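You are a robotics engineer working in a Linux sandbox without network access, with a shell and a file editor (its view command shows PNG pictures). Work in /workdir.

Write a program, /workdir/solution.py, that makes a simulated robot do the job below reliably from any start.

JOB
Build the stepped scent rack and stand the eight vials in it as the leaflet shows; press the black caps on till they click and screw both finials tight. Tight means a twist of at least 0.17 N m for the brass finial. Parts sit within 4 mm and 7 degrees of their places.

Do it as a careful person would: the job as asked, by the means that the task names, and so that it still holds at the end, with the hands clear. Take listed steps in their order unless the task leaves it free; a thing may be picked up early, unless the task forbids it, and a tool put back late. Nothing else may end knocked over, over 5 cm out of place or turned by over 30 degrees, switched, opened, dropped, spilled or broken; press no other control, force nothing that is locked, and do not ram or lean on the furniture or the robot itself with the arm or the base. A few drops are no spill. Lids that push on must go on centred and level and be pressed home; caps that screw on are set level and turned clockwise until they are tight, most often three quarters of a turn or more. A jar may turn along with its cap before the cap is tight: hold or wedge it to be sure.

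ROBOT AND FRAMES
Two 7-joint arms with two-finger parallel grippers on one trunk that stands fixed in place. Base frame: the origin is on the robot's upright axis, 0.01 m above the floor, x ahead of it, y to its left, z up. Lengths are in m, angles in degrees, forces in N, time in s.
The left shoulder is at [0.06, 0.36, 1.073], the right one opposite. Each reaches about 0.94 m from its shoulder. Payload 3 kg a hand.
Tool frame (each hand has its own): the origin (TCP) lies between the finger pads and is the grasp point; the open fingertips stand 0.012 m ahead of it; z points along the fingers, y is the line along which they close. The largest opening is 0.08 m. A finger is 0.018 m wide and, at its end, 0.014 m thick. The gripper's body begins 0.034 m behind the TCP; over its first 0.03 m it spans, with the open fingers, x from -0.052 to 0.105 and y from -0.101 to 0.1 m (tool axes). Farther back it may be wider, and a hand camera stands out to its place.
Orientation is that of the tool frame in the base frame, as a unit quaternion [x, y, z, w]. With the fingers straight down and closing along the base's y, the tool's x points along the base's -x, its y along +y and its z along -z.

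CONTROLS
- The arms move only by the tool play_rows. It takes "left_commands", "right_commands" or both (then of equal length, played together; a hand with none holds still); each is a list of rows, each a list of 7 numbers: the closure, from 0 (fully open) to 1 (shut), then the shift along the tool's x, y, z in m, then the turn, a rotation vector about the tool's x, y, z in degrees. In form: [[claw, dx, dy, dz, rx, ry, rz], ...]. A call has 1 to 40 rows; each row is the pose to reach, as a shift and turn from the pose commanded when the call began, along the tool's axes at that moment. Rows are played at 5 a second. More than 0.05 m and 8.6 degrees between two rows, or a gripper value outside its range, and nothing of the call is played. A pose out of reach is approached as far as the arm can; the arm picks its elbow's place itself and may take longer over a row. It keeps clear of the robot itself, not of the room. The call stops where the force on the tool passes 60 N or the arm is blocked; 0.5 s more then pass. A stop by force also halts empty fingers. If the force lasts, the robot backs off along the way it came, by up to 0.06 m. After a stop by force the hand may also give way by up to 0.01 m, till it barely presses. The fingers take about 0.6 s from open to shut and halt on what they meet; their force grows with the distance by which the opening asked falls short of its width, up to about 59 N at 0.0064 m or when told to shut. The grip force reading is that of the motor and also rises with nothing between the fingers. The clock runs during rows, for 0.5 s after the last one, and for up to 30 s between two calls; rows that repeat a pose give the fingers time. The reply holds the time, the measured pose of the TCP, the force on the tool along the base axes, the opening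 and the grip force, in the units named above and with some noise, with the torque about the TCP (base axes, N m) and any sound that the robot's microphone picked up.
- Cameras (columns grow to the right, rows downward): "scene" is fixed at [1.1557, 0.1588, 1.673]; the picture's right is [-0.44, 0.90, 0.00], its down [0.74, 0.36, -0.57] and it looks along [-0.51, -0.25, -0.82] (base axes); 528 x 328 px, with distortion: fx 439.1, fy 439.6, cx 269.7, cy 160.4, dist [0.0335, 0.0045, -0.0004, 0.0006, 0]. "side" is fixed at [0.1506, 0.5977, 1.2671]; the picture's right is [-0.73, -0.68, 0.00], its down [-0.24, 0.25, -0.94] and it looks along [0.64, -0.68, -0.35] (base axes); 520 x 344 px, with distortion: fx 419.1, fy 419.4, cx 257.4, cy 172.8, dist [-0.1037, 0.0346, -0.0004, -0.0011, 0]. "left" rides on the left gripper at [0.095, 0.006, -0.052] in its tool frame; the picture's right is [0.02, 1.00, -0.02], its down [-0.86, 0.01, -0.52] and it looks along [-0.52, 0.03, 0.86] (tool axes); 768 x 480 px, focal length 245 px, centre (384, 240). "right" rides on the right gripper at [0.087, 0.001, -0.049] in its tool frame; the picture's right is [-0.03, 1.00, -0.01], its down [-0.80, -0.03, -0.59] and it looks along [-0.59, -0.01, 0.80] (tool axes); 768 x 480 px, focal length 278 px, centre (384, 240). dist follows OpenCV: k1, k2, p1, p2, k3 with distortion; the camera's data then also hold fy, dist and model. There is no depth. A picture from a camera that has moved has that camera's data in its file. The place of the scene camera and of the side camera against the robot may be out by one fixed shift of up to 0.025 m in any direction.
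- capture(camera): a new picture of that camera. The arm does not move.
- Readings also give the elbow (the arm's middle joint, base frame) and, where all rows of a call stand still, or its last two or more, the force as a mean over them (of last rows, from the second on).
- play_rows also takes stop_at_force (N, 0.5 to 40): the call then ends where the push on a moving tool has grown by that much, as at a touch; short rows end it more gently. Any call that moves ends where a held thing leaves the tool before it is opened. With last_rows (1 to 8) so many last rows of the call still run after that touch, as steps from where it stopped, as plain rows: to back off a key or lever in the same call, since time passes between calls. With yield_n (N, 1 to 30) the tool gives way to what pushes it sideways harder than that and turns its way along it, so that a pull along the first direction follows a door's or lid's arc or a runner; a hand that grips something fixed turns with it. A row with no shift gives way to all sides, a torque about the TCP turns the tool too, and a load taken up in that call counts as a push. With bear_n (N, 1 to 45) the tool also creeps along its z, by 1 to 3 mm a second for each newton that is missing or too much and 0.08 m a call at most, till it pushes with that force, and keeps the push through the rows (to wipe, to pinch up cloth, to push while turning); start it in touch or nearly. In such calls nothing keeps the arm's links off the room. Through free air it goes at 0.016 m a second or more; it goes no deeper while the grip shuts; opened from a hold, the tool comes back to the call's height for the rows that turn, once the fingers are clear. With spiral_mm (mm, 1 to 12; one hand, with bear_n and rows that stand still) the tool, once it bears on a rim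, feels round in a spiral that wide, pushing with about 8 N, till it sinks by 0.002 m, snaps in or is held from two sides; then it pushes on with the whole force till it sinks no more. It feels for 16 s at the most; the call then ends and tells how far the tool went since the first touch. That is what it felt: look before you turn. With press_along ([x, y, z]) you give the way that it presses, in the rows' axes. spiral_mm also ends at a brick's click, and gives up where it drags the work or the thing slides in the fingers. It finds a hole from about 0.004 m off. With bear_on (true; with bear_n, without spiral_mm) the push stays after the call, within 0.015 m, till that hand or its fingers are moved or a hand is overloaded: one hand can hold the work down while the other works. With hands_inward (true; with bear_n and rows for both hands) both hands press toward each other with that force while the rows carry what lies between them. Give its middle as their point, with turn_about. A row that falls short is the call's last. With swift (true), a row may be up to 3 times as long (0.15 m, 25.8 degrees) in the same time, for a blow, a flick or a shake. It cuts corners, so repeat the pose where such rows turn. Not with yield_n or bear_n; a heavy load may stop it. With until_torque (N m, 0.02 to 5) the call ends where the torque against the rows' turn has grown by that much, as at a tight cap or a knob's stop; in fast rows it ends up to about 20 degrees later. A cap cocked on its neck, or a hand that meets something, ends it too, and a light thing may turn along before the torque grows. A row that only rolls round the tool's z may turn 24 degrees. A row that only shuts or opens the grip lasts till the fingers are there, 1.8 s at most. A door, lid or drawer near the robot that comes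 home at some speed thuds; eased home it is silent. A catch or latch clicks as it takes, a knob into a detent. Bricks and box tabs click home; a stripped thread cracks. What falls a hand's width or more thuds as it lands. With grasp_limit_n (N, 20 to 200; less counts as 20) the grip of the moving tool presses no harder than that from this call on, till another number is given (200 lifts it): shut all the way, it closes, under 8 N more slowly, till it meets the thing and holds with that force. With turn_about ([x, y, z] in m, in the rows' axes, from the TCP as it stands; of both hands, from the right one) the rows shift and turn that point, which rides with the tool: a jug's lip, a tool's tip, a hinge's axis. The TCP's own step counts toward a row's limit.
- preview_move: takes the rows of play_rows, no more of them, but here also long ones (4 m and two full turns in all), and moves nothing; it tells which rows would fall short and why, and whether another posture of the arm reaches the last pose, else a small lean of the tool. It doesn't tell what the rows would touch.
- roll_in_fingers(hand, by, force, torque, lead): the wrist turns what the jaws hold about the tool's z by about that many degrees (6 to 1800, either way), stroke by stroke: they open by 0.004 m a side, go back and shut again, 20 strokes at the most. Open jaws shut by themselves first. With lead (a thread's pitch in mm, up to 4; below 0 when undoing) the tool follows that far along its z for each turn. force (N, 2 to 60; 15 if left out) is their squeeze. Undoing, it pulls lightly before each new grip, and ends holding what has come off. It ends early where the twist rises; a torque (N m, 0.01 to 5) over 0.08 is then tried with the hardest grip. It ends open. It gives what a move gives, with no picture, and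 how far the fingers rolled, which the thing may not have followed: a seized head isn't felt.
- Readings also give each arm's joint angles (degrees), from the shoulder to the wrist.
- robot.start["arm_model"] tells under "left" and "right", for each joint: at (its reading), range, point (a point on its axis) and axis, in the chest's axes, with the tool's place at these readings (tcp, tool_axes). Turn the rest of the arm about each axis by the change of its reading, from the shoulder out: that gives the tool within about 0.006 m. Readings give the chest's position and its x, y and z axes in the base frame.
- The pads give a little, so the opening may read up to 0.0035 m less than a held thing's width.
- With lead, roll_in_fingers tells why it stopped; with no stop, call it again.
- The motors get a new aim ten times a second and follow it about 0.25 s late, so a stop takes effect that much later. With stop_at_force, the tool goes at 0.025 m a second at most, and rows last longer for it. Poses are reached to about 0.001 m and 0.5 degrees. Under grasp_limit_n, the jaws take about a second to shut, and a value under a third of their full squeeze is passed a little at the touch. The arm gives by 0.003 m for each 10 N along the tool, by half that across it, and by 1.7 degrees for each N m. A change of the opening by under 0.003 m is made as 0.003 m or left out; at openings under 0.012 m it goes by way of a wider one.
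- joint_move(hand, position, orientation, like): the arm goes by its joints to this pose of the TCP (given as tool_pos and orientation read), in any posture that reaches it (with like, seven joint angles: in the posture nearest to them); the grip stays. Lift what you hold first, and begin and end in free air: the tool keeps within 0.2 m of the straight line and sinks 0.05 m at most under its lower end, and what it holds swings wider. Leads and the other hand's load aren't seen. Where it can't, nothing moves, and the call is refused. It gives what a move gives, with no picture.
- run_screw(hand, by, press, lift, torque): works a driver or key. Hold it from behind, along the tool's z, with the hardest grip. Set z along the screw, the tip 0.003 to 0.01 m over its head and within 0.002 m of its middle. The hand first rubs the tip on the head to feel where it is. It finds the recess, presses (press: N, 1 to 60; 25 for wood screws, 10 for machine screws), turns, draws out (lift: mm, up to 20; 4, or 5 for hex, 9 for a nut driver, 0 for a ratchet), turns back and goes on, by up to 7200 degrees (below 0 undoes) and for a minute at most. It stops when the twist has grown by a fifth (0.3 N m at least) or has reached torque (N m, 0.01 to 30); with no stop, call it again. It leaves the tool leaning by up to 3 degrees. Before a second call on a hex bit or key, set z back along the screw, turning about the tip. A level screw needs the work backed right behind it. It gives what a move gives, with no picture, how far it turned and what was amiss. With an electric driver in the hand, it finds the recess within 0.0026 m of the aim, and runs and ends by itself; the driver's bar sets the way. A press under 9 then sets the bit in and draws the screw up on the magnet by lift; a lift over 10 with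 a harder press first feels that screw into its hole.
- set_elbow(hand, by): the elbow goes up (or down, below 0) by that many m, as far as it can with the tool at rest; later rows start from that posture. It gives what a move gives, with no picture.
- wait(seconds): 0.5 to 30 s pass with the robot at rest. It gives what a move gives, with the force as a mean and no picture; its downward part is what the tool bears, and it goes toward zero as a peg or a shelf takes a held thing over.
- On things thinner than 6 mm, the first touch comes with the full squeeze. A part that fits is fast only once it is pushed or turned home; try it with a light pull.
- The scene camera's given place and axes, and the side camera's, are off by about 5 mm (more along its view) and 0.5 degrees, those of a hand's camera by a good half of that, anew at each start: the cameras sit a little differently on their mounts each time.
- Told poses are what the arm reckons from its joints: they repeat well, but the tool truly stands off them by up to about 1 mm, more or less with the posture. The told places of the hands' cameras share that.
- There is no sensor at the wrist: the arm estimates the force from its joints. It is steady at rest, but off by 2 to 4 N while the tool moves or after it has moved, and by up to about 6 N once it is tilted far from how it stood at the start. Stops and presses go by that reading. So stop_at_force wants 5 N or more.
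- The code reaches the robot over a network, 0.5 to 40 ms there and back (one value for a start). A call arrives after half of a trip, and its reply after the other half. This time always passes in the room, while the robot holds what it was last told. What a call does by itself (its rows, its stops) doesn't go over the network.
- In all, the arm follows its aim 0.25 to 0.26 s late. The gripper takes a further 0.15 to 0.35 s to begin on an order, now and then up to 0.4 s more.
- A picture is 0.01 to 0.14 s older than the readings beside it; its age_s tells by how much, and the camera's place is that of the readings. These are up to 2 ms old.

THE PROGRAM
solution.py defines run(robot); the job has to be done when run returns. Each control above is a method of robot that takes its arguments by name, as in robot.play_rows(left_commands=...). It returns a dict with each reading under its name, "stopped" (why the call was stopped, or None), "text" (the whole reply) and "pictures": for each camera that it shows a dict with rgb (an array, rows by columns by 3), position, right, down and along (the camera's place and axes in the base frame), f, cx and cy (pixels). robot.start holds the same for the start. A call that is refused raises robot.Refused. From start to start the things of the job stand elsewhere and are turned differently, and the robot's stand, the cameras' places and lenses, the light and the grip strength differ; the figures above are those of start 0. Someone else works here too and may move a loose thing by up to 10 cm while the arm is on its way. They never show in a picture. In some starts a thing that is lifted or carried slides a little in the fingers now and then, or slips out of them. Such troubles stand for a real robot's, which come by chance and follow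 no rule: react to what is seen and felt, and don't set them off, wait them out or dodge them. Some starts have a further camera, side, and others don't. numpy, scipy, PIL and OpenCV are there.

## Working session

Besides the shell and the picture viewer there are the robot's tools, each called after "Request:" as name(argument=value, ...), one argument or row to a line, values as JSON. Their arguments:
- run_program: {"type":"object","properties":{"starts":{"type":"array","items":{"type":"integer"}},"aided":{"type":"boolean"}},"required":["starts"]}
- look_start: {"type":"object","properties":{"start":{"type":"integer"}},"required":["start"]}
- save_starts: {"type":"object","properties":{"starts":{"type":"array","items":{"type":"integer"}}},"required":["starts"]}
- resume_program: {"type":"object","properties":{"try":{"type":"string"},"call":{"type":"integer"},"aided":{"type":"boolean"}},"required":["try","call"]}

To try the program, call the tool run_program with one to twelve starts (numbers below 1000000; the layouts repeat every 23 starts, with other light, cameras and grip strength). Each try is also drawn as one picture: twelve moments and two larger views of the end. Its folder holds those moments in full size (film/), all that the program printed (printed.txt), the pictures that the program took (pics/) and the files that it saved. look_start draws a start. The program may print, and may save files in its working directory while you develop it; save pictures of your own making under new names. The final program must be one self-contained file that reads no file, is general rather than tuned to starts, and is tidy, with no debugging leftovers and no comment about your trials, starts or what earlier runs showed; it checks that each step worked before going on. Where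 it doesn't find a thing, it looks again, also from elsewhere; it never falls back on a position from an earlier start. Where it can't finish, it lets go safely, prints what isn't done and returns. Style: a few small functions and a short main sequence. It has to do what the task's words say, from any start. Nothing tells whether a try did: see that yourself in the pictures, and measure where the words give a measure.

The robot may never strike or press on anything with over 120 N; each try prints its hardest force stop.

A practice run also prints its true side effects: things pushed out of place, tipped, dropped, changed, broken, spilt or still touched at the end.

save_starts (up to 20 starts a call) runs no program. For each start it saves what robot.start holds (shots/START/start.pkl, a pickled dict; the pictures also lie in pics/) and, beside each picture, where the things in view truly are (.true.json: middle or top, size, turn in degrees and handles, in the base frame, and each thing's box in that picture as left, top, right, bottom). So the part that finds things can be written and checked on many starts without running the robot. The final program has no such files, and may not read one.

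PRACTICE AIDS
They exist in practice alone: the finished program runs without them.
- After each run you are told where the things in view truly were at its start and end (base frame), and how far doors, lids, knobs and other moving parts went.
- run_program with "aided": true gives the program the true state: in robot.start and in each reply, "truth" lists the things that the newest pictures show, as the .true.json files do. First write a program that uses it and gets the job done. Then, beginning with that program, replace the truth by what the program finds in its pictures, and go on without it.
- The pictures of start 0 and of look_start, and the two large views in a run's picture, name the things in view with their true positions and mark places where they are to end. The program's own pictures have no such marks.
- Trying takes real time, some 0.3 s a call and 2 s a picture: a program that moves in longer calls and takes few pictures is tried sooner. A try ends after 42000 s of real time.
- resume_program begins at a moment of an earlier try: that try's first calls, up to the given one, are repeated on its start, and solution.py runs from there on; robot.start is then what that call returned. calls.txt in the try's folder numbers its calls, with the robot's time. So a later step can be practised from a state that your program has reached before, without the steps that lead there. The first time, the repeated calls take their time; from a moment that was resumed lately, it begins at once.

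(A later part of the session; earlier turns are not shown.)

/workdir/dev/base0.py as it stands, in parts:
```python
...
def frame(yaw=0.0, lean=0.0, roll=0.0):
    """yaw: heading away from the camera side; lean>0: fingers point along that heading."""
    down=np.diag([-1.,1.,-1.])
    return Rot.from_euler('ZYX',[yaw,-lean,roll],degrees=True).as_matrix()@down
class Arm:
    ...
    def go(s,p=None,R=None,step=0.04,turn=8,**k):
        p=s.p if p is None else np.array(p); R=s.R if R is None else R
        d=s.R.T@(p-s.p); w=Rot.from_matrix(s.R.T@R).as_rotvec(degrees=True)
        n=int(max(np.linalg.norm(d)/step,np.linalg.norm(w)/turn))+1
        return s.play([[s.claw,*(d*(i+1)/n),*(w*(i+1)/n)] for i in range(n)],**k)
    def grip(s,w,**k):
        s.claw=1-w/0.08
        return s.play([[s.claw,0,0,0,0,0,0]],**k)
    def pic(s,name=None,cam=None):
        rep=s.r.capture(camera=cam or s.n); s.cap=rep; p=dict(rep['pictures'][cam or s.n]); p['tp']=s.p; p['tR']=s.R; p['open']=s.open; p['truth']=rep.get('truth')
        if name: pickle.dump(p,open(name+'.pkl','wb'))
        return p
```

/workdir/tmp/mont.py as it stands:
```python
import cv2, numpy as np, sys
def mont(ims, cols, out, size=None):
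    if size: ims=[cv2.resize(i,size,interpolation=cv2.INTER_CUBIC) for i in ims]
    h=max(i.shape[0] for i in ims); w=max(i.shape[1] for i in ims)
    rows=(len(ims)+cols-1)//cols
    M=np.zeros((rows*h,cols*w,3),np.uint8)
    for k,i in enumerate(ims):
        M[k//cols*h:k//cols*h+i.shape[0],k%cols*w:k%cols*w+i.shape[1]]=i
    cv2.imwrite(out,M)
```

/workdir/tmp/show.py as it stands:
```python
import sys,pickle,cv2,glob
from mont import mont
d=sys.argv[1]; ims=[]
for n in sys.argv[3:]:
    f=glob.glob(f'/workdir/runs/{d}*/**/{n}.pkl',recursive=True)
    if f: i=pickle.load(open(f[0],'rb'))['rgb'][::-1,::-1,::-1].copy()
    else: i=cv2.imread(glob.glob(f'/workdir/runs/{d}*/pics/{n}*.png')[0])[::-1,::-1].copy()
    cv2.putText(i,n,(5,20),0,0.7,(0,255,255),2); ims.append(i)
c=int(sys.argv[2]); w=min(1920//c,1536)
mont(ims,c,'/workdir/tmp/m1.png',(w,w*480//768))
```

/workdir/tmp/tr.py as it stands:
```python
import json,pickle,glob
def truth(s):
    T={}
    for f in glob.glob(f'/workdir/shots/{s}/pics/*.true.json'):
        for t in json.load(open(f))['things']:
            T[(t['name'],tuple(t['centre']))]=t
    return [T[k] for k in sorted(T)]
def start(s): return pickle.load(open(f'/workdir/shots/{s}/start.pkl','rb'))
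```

View /workdir/tmp/m2.png

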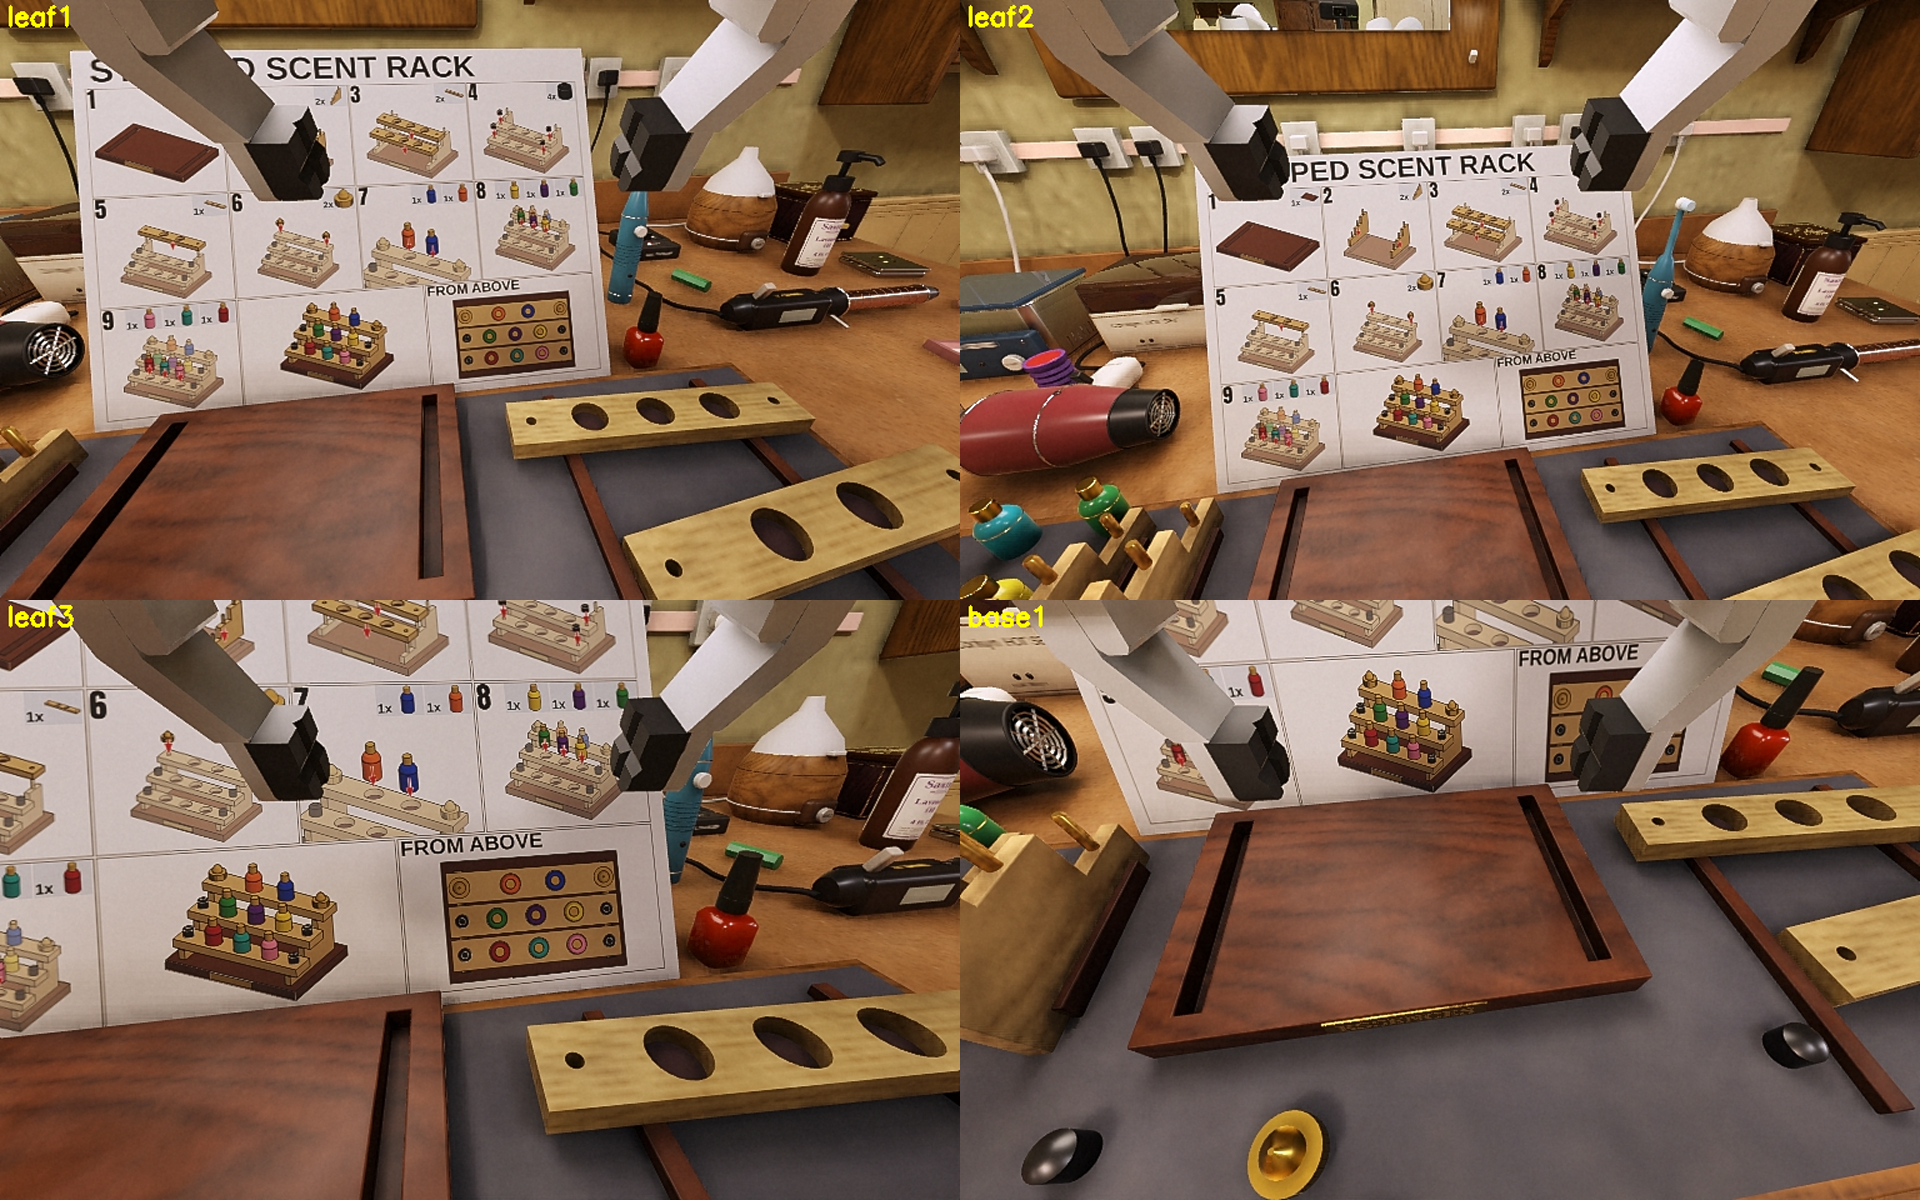

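View /workdir/tmp/m3.png

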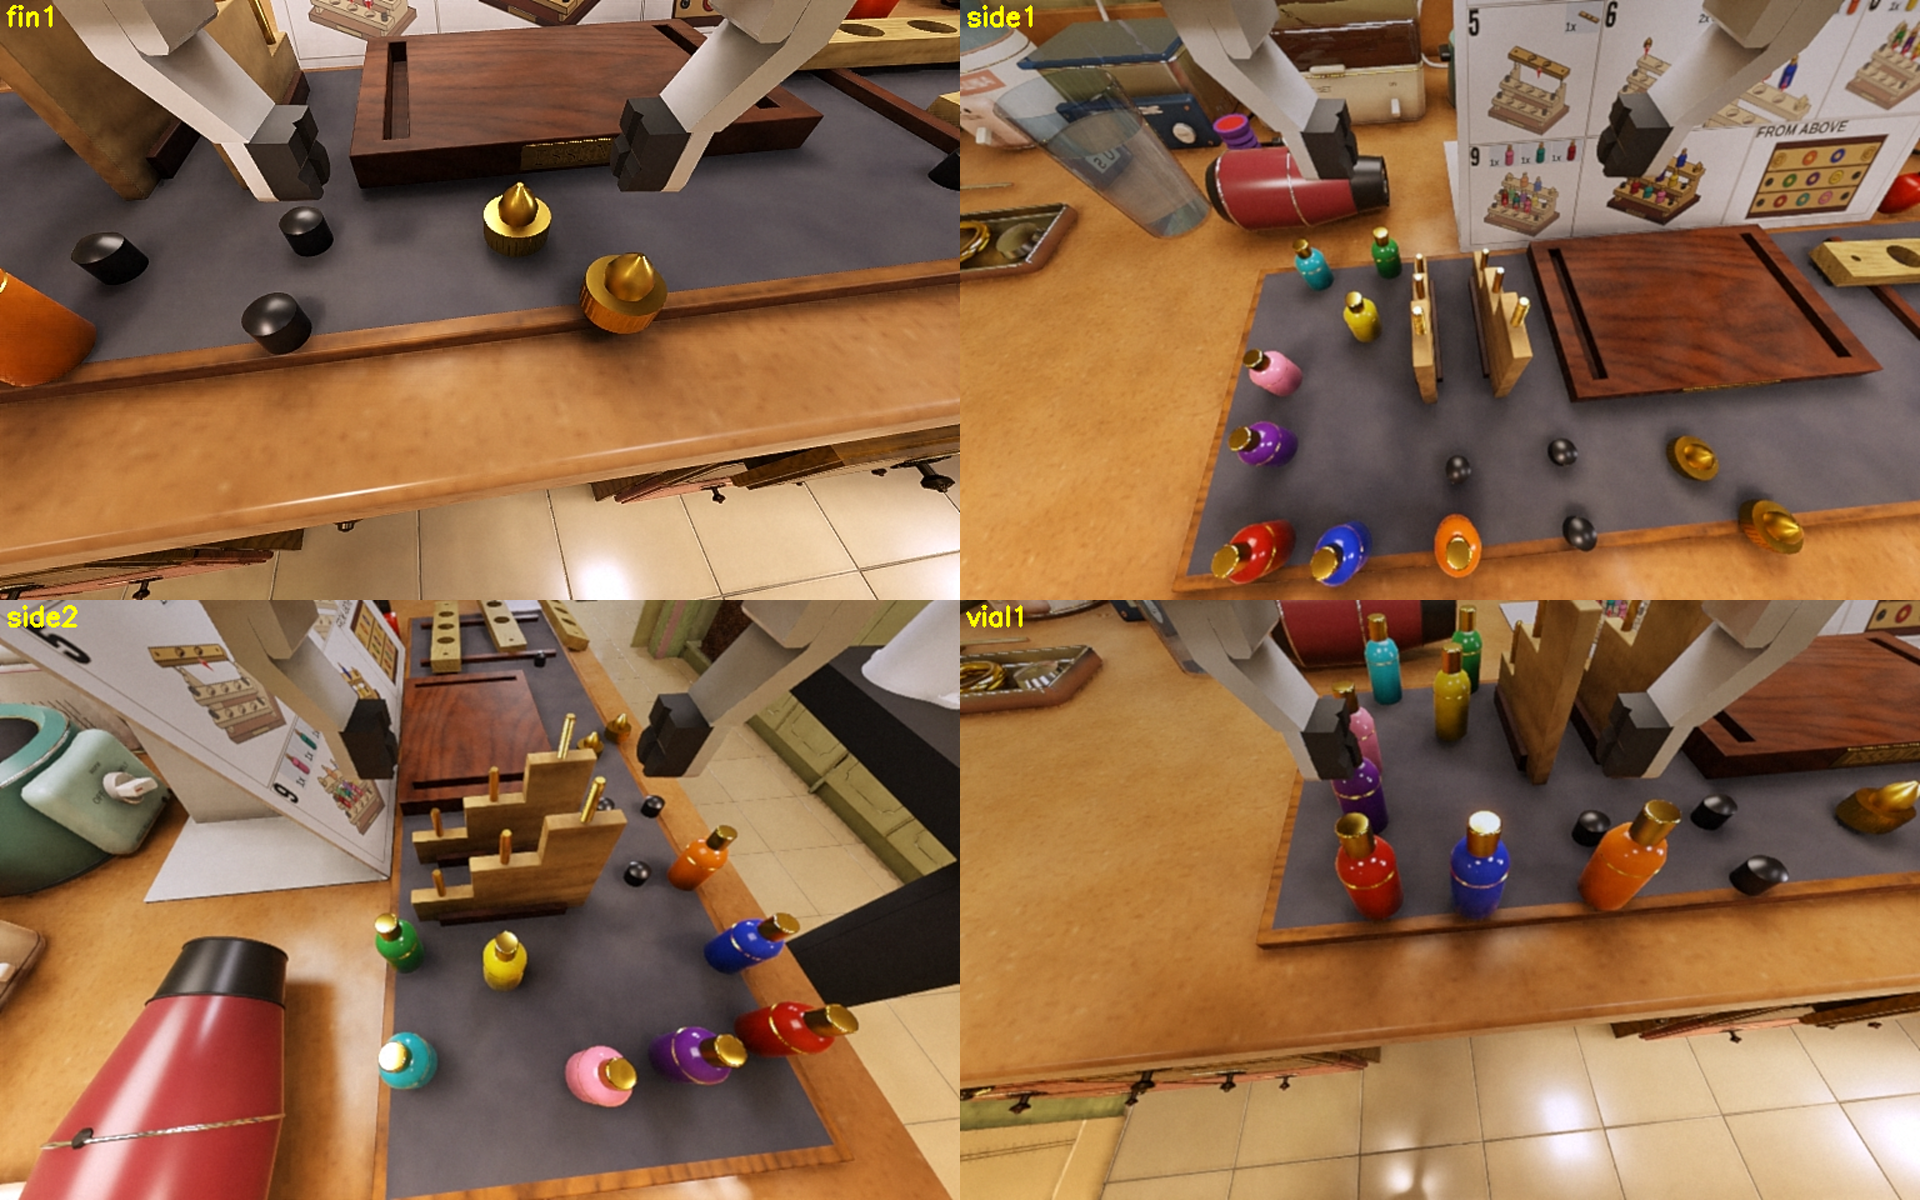

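View /workdir/tmp/m1.png

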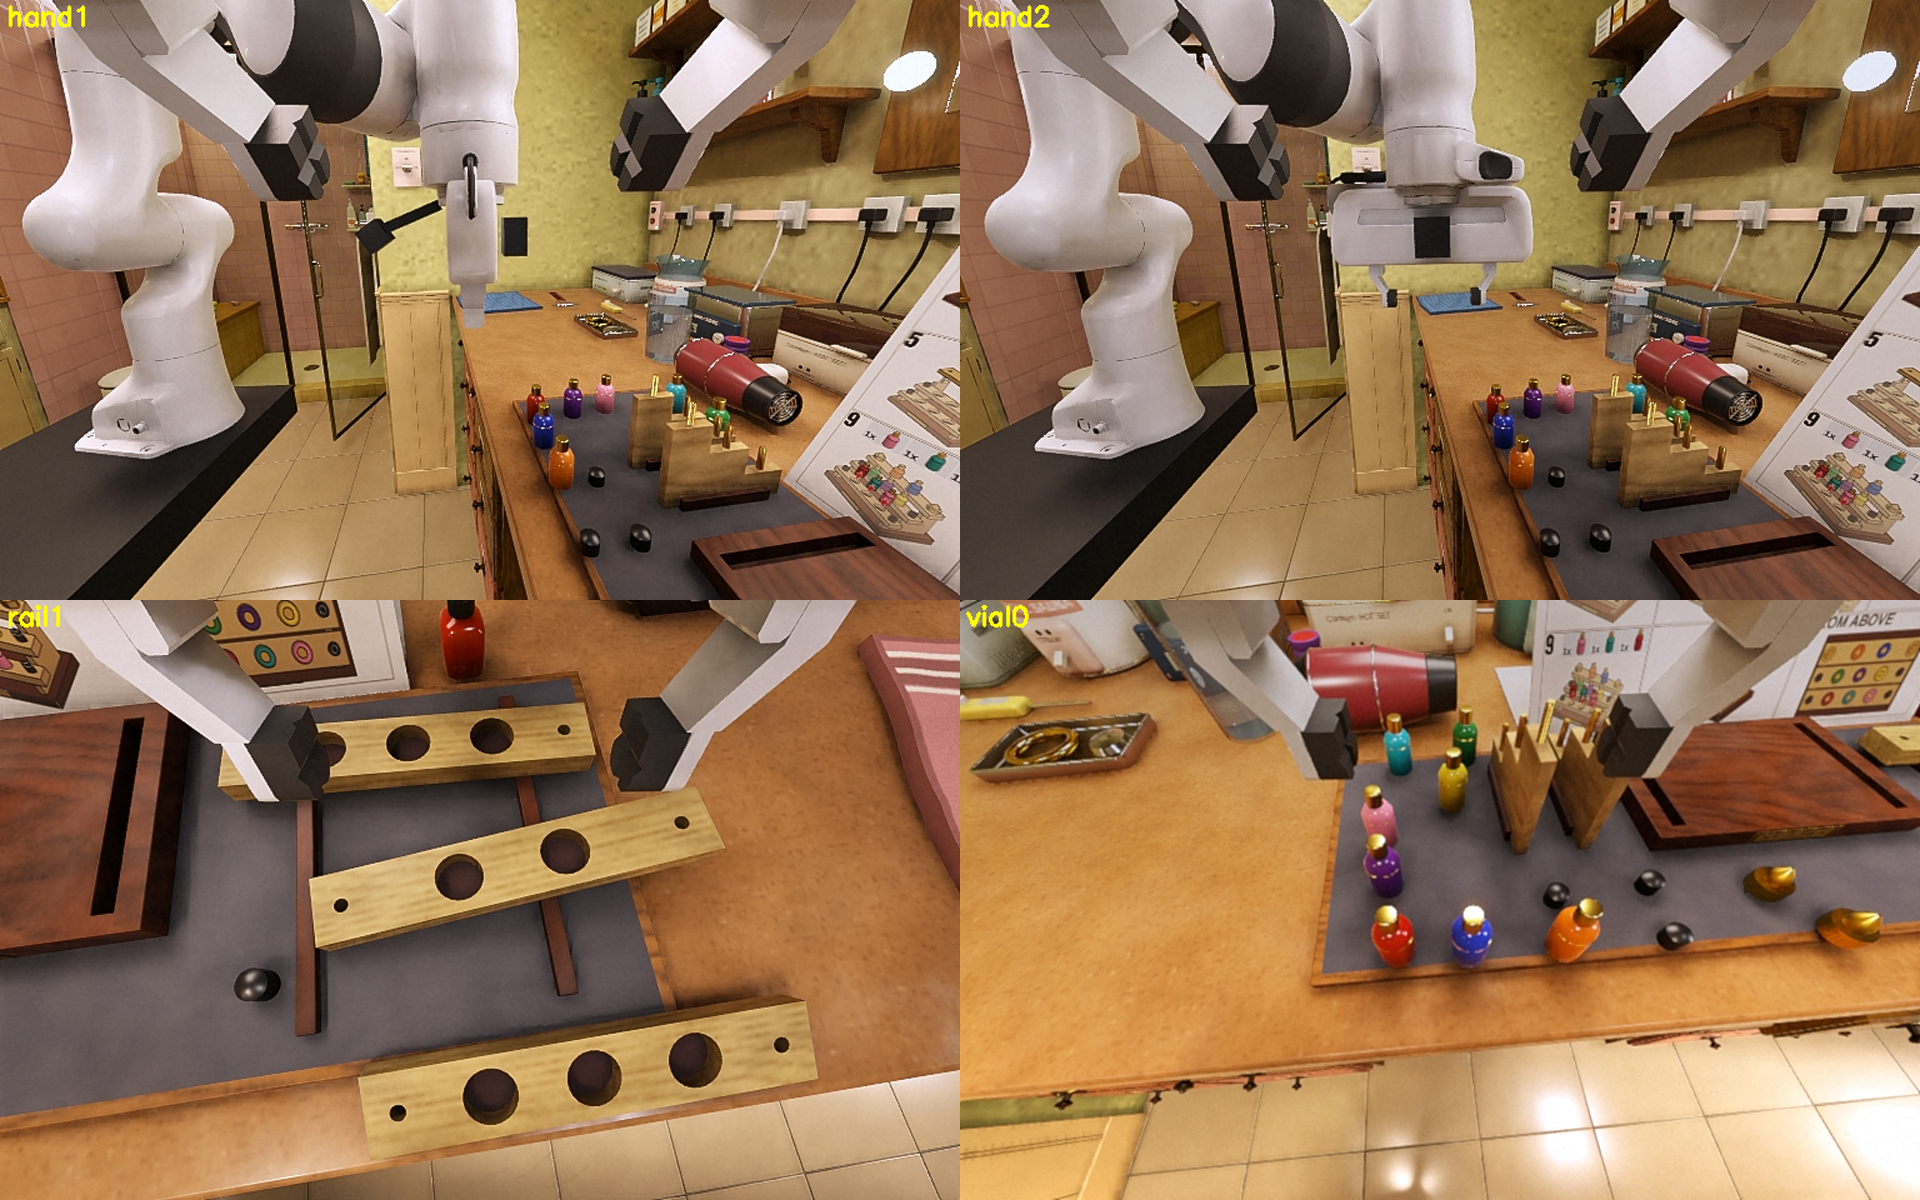

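```bash
cd /workdir/tmp; cat > geo.py <<'E'
import numpy as np, cv2, pickle, glob
def proj(p,X):
    D=np.asarray(X)-p['position']; z=D@p['along']
    return np.stack([p['cx']+p['f']*(D@p['right'])/z, p['cy']+p['f']*(D@p['down'])/z],-1)
def ray(p,uv):
    uv=np.asarray(uv,float); d=p['along']+((uv[...,0:1]-p['cx'])*p['right']+(uv[...,1:2]-p['cy'])*p['down'])/p['f']
    return d/np.linalg.norm(d,axis=-1,keepdims=True)
def onz(p,uv,z):
    d=ray(p,uv); return p['position']+d*((z-p['position'][2])/d[...,2:3])
def ortho(p,z,x0,x1,y0,y1,res):
    xs=np.arange(x1,x0,-res); ys=np.arange(y1,y0,-res)
    X=np.stack(np.broadcast_arrays(xs[:,None],ys[None],z),-1)
    uv=proj(p,X).astype(np.float32)
    return cv2.remap(p['rgb'],uv[...,0],uv[...,1],cv2.INTER_CUBIC),X
def load(run,n): return pickle.load(open(glob.glob(f'/workdir/runs/{run}*/{n}.pkl')[0],'rb'))
E
python3 -c "
from tr import *; from geo import *; from mont import *
import os
ims=[]
for s in [0,1,2,3,4,5,6,7,8,9,10,11,12,36,14,15,16,17,18,19,20,21,22]:
    T=truth(s); sd=[t for t in T if 'side' in t['name']]; z=sd[0]['foot_top_z'][0]+0.015
    rl=[t for t in T if 'rail' in t['name']]
    cy=0.45*np.mean([t['centre'][1] for t in rl])+0.55*np.mean([t['centre'][1] for t in sd]); cx=np.mean([t['centre'][0] for t in sd])
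    o,X=ortho(start(s)['pictures']['right'],z,cx-0.12,cx+0.12,cy-0.18,cy+0.18,0.001)
    f=cv2.GaussianBlur(o,(0,0),1).astype(float)+3
    m=((f[...,0]/f[...,1]>1.45)&(f[...,1]/f[...,2]<1.7)&(f[...,0]<190)).astype(np.uint8)
    m=cv2.morphologyEx(m,cv2.MORPH_CLOSE,np.ones((15,15)));m=cv2.morphologyEx(m,cv2.MORPH_OPEN,np.ones((25,25)))
    c=max(cv2.findContours(m,0,1)[0],key=cv2.contourArea); r=cv2.minAreaRect(c)
    C=X[int(r[0][1]),int(r[0][0])]; a=-((r[2]+45)%90-45)
    u=np.array([np.cos(np.radians(a)),np.sin(np.radians(a))]); v=np.array([-u[1],u[0]])
    top=C[:2]+0.04*u
    d=lambda q:(np.hypot(*(q-[0.06,0.36])),np.hypot(*(q-[0.06,-0.36])))
    print(s,C[:2].round(3),np.round(r[1]),round(a),'topL %.3f %.3f'%d(top+0.09*v),'topC %.3f %.3f'%d(top),'topR %.3f %.3f'%d(top-0.09*v),'rails',['%.3f'%d(np.array(t['centre'][:2]))[1] for t in rl],'vial max %.3f'%max(min(d(np.array(t['centre'][:2]))) for t in T if 'vial' in t['name']))
    cv2.polylines(o,[cv2.boxPoints(r).astype(int)],1,(0,255,0));cv2.putText(o,str(s),(5,20),0,0.7,(0,255,255),2); ims.append(o[...,::-1])
mont(ims,6,'m1.png',(270,180))
"
```

```text
0 [ 0.792 -0.08 ] [157. 222.] 6 topL 0.837 0.849 topC 0.886 0.822 topR 0.942 0.805 rails ['0.607', '0.781', '0.705'] vial max 0.798
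1 [ 0.743 -0.259] [219. 150.] -5 topL 0.904 0.755 topC 0.954 0.729 topR 1.009 0.715 rails ['0.584', '0.704', '0.640'] vial max 0.840
2 [ 0.711 -0.268] [217. 151.] -3 topL 0.882 0.719 topC 0.936 0.697 topR 0.995 0.686 rails ['0.531', '0.621', '0.706'] vial max 0.813
3 [ 0.749 -0.136] [145. 147.] 0 topL 0.834 0.794 topC 0.882 0.763 topR 0.935 0.741 rails ['0.552', '0.658', '0.719'] vial max 0.746
4 [ 0.776 -0.099] [138.  68.] 6 topL 0.830 0.826 topC 0.882 0.801 topR 0.939 0.786 rails ['0.651', '0.715', '0.804'] vial max 0.804
5 [0.85  0.003] [149. 226.] 7 topL 0.860 0.938 topC 0.901 0.907 topR 0.950 0.886 rails ['0.733', '0.879', '0.806'] vial max 0.840
6 [ 0.747 -0.228] [150. 236.] 3 topL 0.877 0.756 topC 0.934 0.739 topR 0.996 0.732 rails ['0.591', '0.669', '0.730'] vial max 0.779
7 [ 0.763 -0.127] [146. 212.] 3 topL 0.838 0.807 topC 0.887 0.779 topR 0.943 0.761 rails ['0.596', '0.757', '0.674'] vial max 0.758
8 [ 0.807 -0.313] [169. 133.] -4 topL 0.986 0.805 topC 1.037 0.789 topR 1.094 0.783 rails ['0.664', '0.797', '0.737'] vial max 0.876
9 [ 0.719 -0.281] [144. 210.] 1 topL 0.889 0.719 topC 0.948 0.704 topR 1.012 0.701 rails ['0.557', '0.658', '0.727'] vial max 0.826
10 [ 0.729 -0.294] [218. 153.] -3 topL 0.911 0.730 topC 0.966 0.712 topR 1.026 0.705 rails ['0.583', '0.649', '0.716'] vial max 0.813
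11 [ 0.796 -0.201] [150. 220.] 3 topL 0.903 0.811 topC 0.956 0.793 topR 1.015 0.784 rails ['0.609', '0.709', '0.789'] vial max 0.833
12 [ 0.699 -0.171] [141. 148.] 2 topL 0.806 0.731 topC 0.861 0.705 topR 0.922 0.690 rails ['0.624', '0.680', '0.531'] vial max 0.742
36 [ 0.739 -0.304] [206. 138.] -6 topL 0.931 0.742 topC 0.982 0.721 topR 1.039 0.711 rails ['0.593', '0.723', '0.660'] vial max 0.837
14 [ 0.693 -0.279] [141. 210.] 0 topL 0.869 0.695 topC 0.929 0.678 topR 0.993 0.674 rails ['0.510', '0.609', '0.685'] vial max 0.771
15 [ 0.746 -0.218] [211. 144.] 0 topL 0.875 0.762 topC 0.928 0.740 topR 0.987 0.728 rails ['0.647', '0.742', '0.588'] vial max 0.792
16 [ 0.831 -0.027] [153. 241.] 5 topL 0.855 0.909 topC 0.897 0.878 topR 0.946 0.855 rails ['0.653', '0.762', '0.829'] vial max 0.813
17 [ 0.79 -0.3 ] [207. 150.] 0 topL 0.959 0.785 topC 1.014 0.772 topR 1.074 0.769 rails ['0.656', '0.781', '0.711'] vial max 0.842
18 [ 0.691 -0.259] [214. 146.] -3 topL 0.859 0.701 topC 0.914 0.678 topR 0.975 0.667 rails ['0.603', '0.684', '0.536'] vial max 0.803
19 [ 0.774 -0.351] [203. 142.] -5 topL 0.985 0.768 topC 1.039 0.754 topR 1.097 0.751 rails ['0.633', '0.771', '0.709'] vial max 0.860
20 [ 0.694 -0.299] [213. 144.] -7 topL 0.894 0.700 topC 0.946 0.677 topR 1.003 0.664 rails ['0.602', '0.678', '0.536'] vial max 0.791
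21 [ 0.756 -0.16 ] [57. 74.] 0 topL 0.853 0.792 topC 0.901 0.763 topR 0.956 0.745 rails ['0.635', '0.707', '0.784'] vial max 0.748
22 [ 0.739 -0.293] [216. 148.] -1 topL 0.915 0.738 topC 0.972 0.722 topR 1.033 0.717 rails ['0.599', '0.671', '0.746'] vial max 0.784
```

View /workdir/tmp/m1.png

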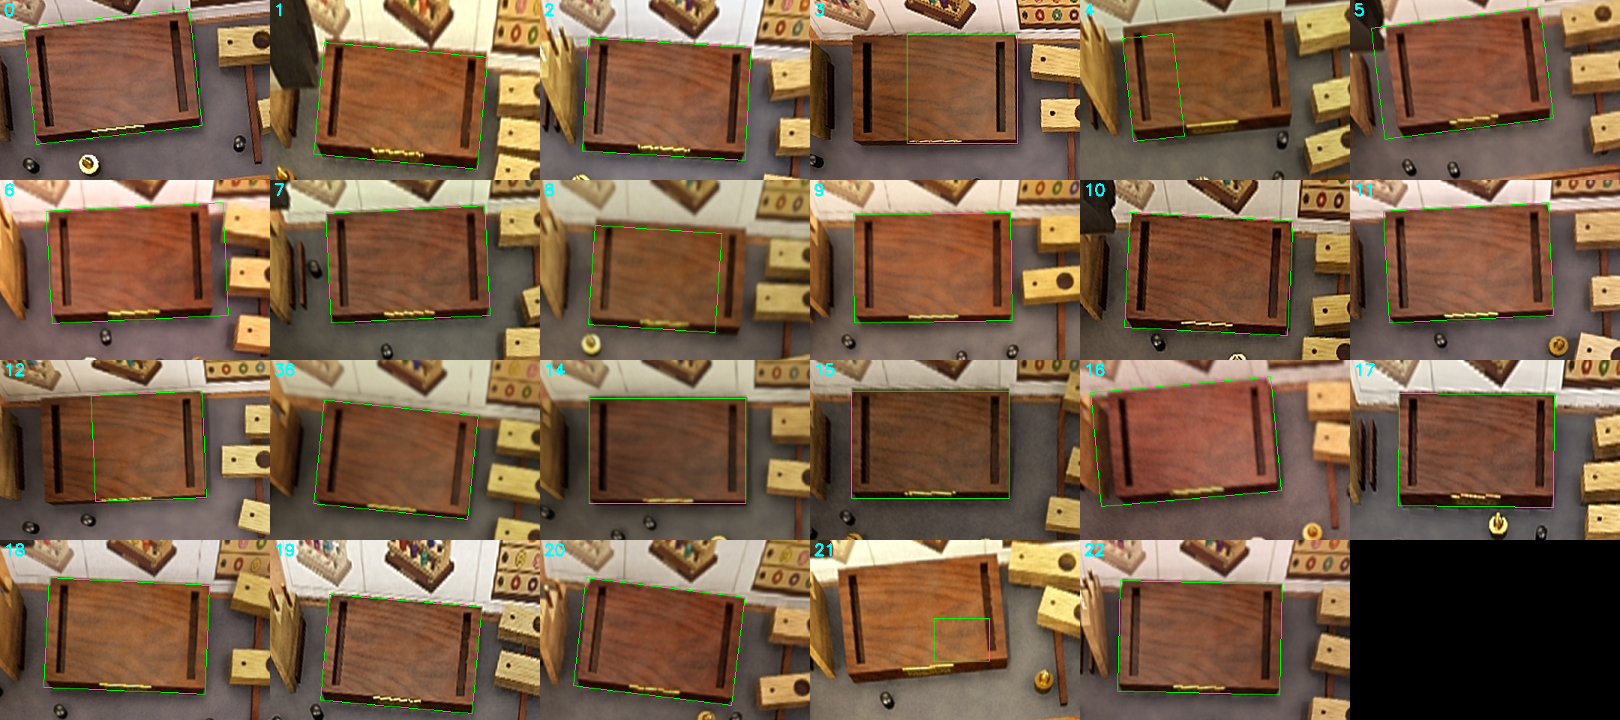

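```bash
cd /workdir; cat dev/base0.py > solution.py; cat >> solution.py <<'E'
def run(robot):
    L=Arm(robot,'left'); R=Arm(robot,'right')
    L.go([0.45,0.5,1.15],frame(0,0))
    k=0
    for p,y,l in [([0.72,-0.3,1.05],0,-10),([0.72,-0.1,1.05],0,-10),([0.66,0.08,1.05],0,0),([0.7,0.0,1.03],60,0),([0.72,-0.2,1.03],-60,0),([0.76,-0.25,0.95],-100,0),
                  ([0.77,-0.38,0.92],-90,-15),([0.77,-0.38,0.92],0,-10),([0.79,-0.33,0.90],0,0),([0.77,-0.3,0.92],90,-10),([0.78,-0.1,0.93],90,0),([0.78,-0.04,0.95],90,25),([0.76,0.0,0.97],80,25),([0.72,0.05,0.98],45,15),([0.72,0.09,0.98],0,15),
                  ([0.66,0.02,0.94],0,0),([0.65,-0.04,0.88],0,0),([0.65,-0.04,0.89],70,10),([0.64,0.05,0.92],80,20),([0.74,-0.08,0.98],0,0)]:
        R.go(p,frame(y,l)); R.go(); R.pic('v%02d'%k); print(k,R.p); k+=1
    for w in [0.06,0.04,0.02,0.0]:
        R.grip(w); R.go(); R.pic('g%02d'%(w*1000)); print(w,R.open)
    def touch(p,d,F=10):
        R.go(p,frame(0,10)); R.go(); f0=R.F
        R.go(np.array(p)+d,stop_at_force=F); print('touch',R.p,R.F-f0); robot.wait(seconds=0.5)
        R.go(p); print(' back',R.p)
    touch([0.76,-0.12,0.88],[0,0,-0.05])
    R.go([0.68,-0.15,0.88])
    touch([0.68,-0.15,0.86],[0,0,-0.05])
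    touch([0.70,-0.15,0.836],[0.03,0,0],15)
    R.go([0.70,-0.15,0.9]); R.go([0.74,-0.08,0.98],frame(0,0)); R.pic('after')
    R.go([0.74,-0.36,0.90],frame(90,0))
    for x in [0.10,0.11,0.12,0.125,0.13,0.14]:
        print(x,robot.preview_move(right_commands=[[1,*(R.R.T@[x,0,0]),0,0,0]])['text'])
    for x in [0.84,0.85,0.86,0.865,0.87,0.88]:
        R.go([x,-0.36,0.90],frame(90,0)); print(x,R.p,R.rep['right_joint angles'],R.F,R.rep['right_orientation'])
    print(R.rep['text'][-300:])
    R.go([0.7,-0.36,1.0])
    print('.'*1500)
E
```

```text
(no output)
```

Request:
run_program(
  starts=[0],
  aided=true,
)

```text
start 0: the program ran to its end; ended at 92 s after 106 calls; force stops 0; side effects: none; picture: runs/005_start0/film.png
truly, at the start (base frame, m): stepped side middle [0.776, 0.078, 0.871], turned 96.0 degrees; stepped side middle [0.77, 0.129, 0.871], turned 96.0 degrees; three well rail middle [0.84, -0.324, 0.832], turned 94.0 degrees; red essence vial middle [0.627, 0.212, 0.844], turned -22.0 degrees; teal essence vial middle [0.82, 0.229, 0.844], turned 35.0 degrees; pink essence vial middle [0.726, 0.234, 0.844], turned 70.0 degrees; three well rail middle [0.665, -0.41, 0.822], turned -83.0 degrees; green essence vial middle [0.834, 0.166, 0.844], turned -101.0 degrees; purple essence vial middle [0.679, 0.225, 0.844], turned -112.0 degrees; yellow essence vial middle [0.771, 0.177, 0.844], turned 162.0 degrees; two well rail middle [0.765, -0.379, 0.831], turned 101.0 degrees; orange essence vial middle [0.633, 0.104, 0.844], turned 163.0 degrees; blue essence vial middle [0.628, 0.166, 0.844], turned -63.0 degrees; black pin cap middle [0.681, 0.034, 0.826], turned -66.0 degrees; black pin cap middle [0.669, 0.103,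 0.826], turned 158.0 degrees; black pin cap middle [0.71, -0.249, 0.826], turned 172.0 degrees
truly, at the end (base frame, m): stepped side middle [0.776, 0.078, 0.871], turned 96.0 degrees; stepped side middle [0.771, 0.129, 0.871], turned 96.0 degrees; three well rail middle [0.841, -0.324, 0.832], turned 94.0 degrees; red essence vial middle [0.628, 0.212, 0.844], turned -22.0 degrees; teal essence vial middle [0.821, 0.229, 0.844], turned 35.0 degrees; pink essence vial middle [0.726, 0.234, 0.844], turned 70.0 degrees; three well rail middle [0.665, -0.41, 0.822], turned -83.0 degrees; green essence vial middle [0.834, 0.166, 0.844], turned -101.0 degrees; purple essence vial middle [0.68, 0.225, 0.844], turned -112.0 degrees; yellow essence vial middle [0.771, 0.177, 0.844], turned 162.0 degrees; two well rail middle [0.765, -0.379, 0.831], turned 101.0 degrees; orange essence vial middle [0.633, 0.104, 0.844], turned 163.0 degrees; blue essence vial middle [0.628, 0.166, 0.844], turned -63.0 degrees; black pin cap middle [0.681, 0.034, 0.826], turned -66.0 degrees; black pin cap middle [0.669, 0.103, 0.826], turned 158.0 degrees; black pin cap middle [0.711, -0.249, 0.826], turned 172.0 degrees
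2.5, 57.4, -11.1, 67.7, -85.7] [ 0.1 -2.1 -0.8] [-0.706, 0.708, 0.003, -0.001]
0.85 [ 0.85   -0.3589  0.8994] [-6.2, 59.4, 12.2, 52.0, -11.4, 69.2, -85.8] [ 0.8 -2.9 -0.6] [-0.707, 0.708, -0.002, 0.001]
0.86 [ 0.8599 -0.3602  0.8993] [-5.0, 65.3, 12.0, 41.1, -11.1, 74.7, -86.8] [ 0.8 -3.  -2.4] [-0.707, 0.708, 0.002, -0.001]
0.865 [ 0.8646 -0.3605  0.9008] [-4.0, 69.2, 11.7, 33.6, -11.1, 78.0, -87.8] [ 0.4 -3.6 -0.2] [0.709, -0.705, -0.001, 0.0]
0.87 [ 0.8685 -0.3598  0.8995] [-2.7, 74.1, 10.9, 24.8, -10.8, 80.9, -88.1] [-0.7 -2.3  1.6] [-0.707, 0.707, -0.005, 0.002]
0.88 [ 0.8685 -0.3598  0.8997] [-2.7, 74.1, 10.9, 24.8, -10.8, 80.9, -88.1] [-0.3 -2.3  1.7] [-0.707, 0.707, -0.005, 0.002]
]
right hand out of reach, approached as far as the arm can: row 1 (row 1: the arm is stretched; short by 0.014 m and 1.0 degrees)
right joints allow a turn about the tool's z of: [210.0, -120.0]
chest position: [0.0001, -0.0001, 1.073]
chest axes: [[1.0, 0.0, 0.0], [0.0, 1.0, 0.0], [0.0, 0.0, 1.0]]
.........................................................................................................................................................................................................................................................................................................................................................................................................................................................................................................................................................................................................................................................................................................................................................................................................................................................................................................................................................................................................................................................................................................................................................................................................................................................................................................................................................................................................................................................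...................................................................................................
```

```bash
cd /workdir; sed -n 21,38p runs/005_start0/printed.txt | cut -c1-200; cd tmp; python3 show.py 005 2 v08 v12 v16 g20
```

```text
0.06 0.06
0.04 0.0399
0.02 0.0201
0.0 0.0
stopped stopped in row 2 (right hand): the force on the tool changed by as much as was asked; the commanded pose now lies on the row's line, as far along as the tool got
touch [ 0.7597 -0.1208  0.8483] [ 0.5 -0.8  3.1]
 back [ 0.7601 -0.1194  0.8793]
stopped stopped in row 2 (right hand): the force on the tool changed by as much as was asked; the commanded pose now lies on the row's line, as far along as the tool got
touch [ 0.6802 -0.1494  0.8302] [-0.9  1.3  2.1]
 back [ 0.68   -0.1508  0.8604]
touch [ 0.7292 -0.1502  0.8363] [-3.5 -4.2 -1.1]
 back [ 0.7013 -0.1495  0.8351]
0.1 every row is in reach
0.11 every row is in reach
0.12 every row is in reach
0.125 every row is in reach
0.13 right hand would fall short: row 1 (row 1: the arm is stretched; short by 0.005 m and 0.0 degrees; no clear posture reaches the last pose from here; it does with the tool turned by [0.0, -30.0, 0
0.14 right hand would fall short: row 1 (row 1: the arm is stretched; short by 0.015 m and 0.0 degrees; no clear posture reaches the last pose from here; it does with the tool turned by [0.0, -30.0, 0
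```

View /workdir/tmp/m1.png

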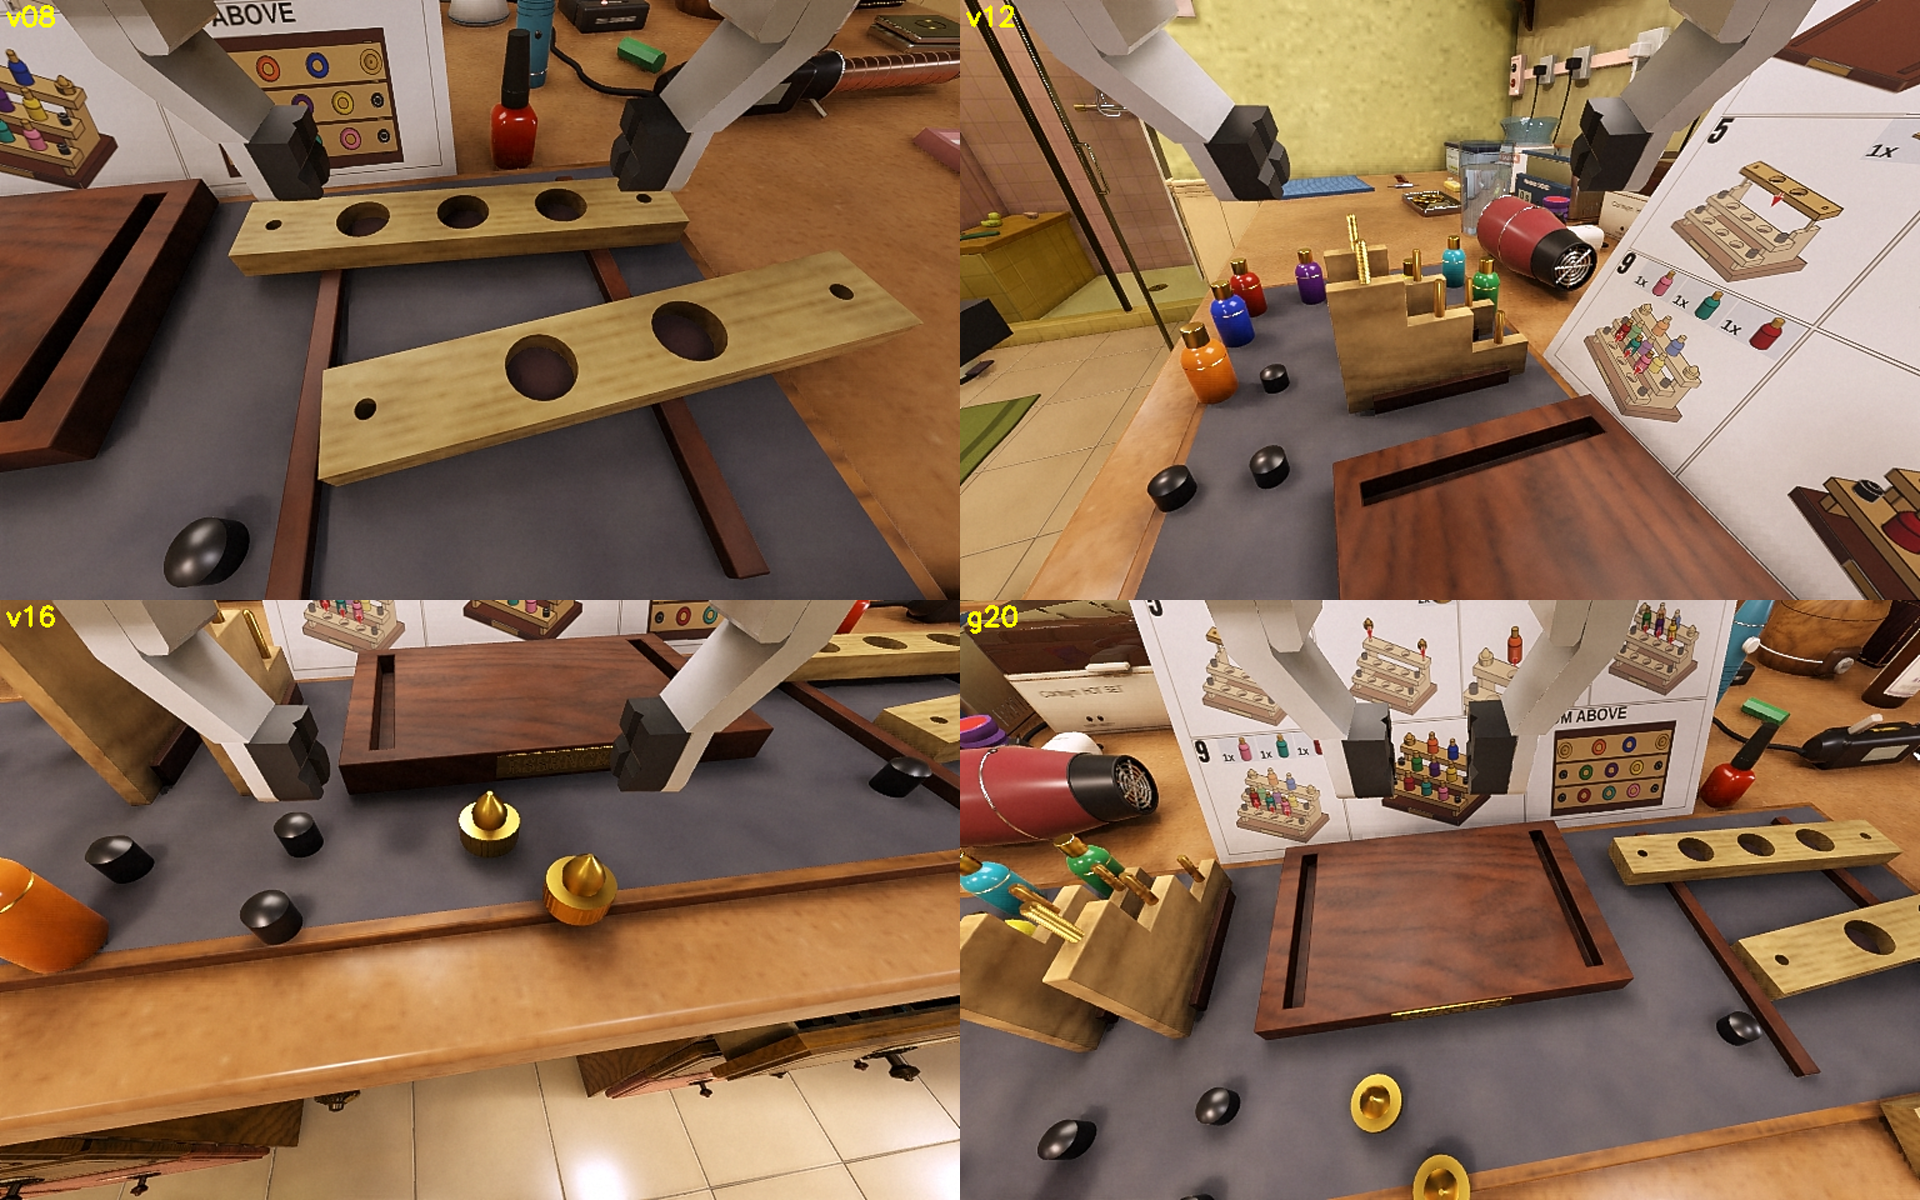

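```bash
cd /workdir/tmp; python3 -c "
from geo import *; from mont import *
a=load('005','g00');b=load('005','after')
oa,_=ortho(a,0.834,0.6,0.9,-0.35,0.15,0.0005);ob,_=ortho(b,0.834,0.6,0.9,-0.35,0.15,0.0005)
g=lambda i:cv2.cvtColor(i,cv2.COLOR_RGB2GRAY)
cv2.imwrite('m1.png',np.clip(np.dstack([g(oa),g(oa),g(ob)])*1.7,0,255).astype(np.uint8))
"
```

```text
(no output)
```

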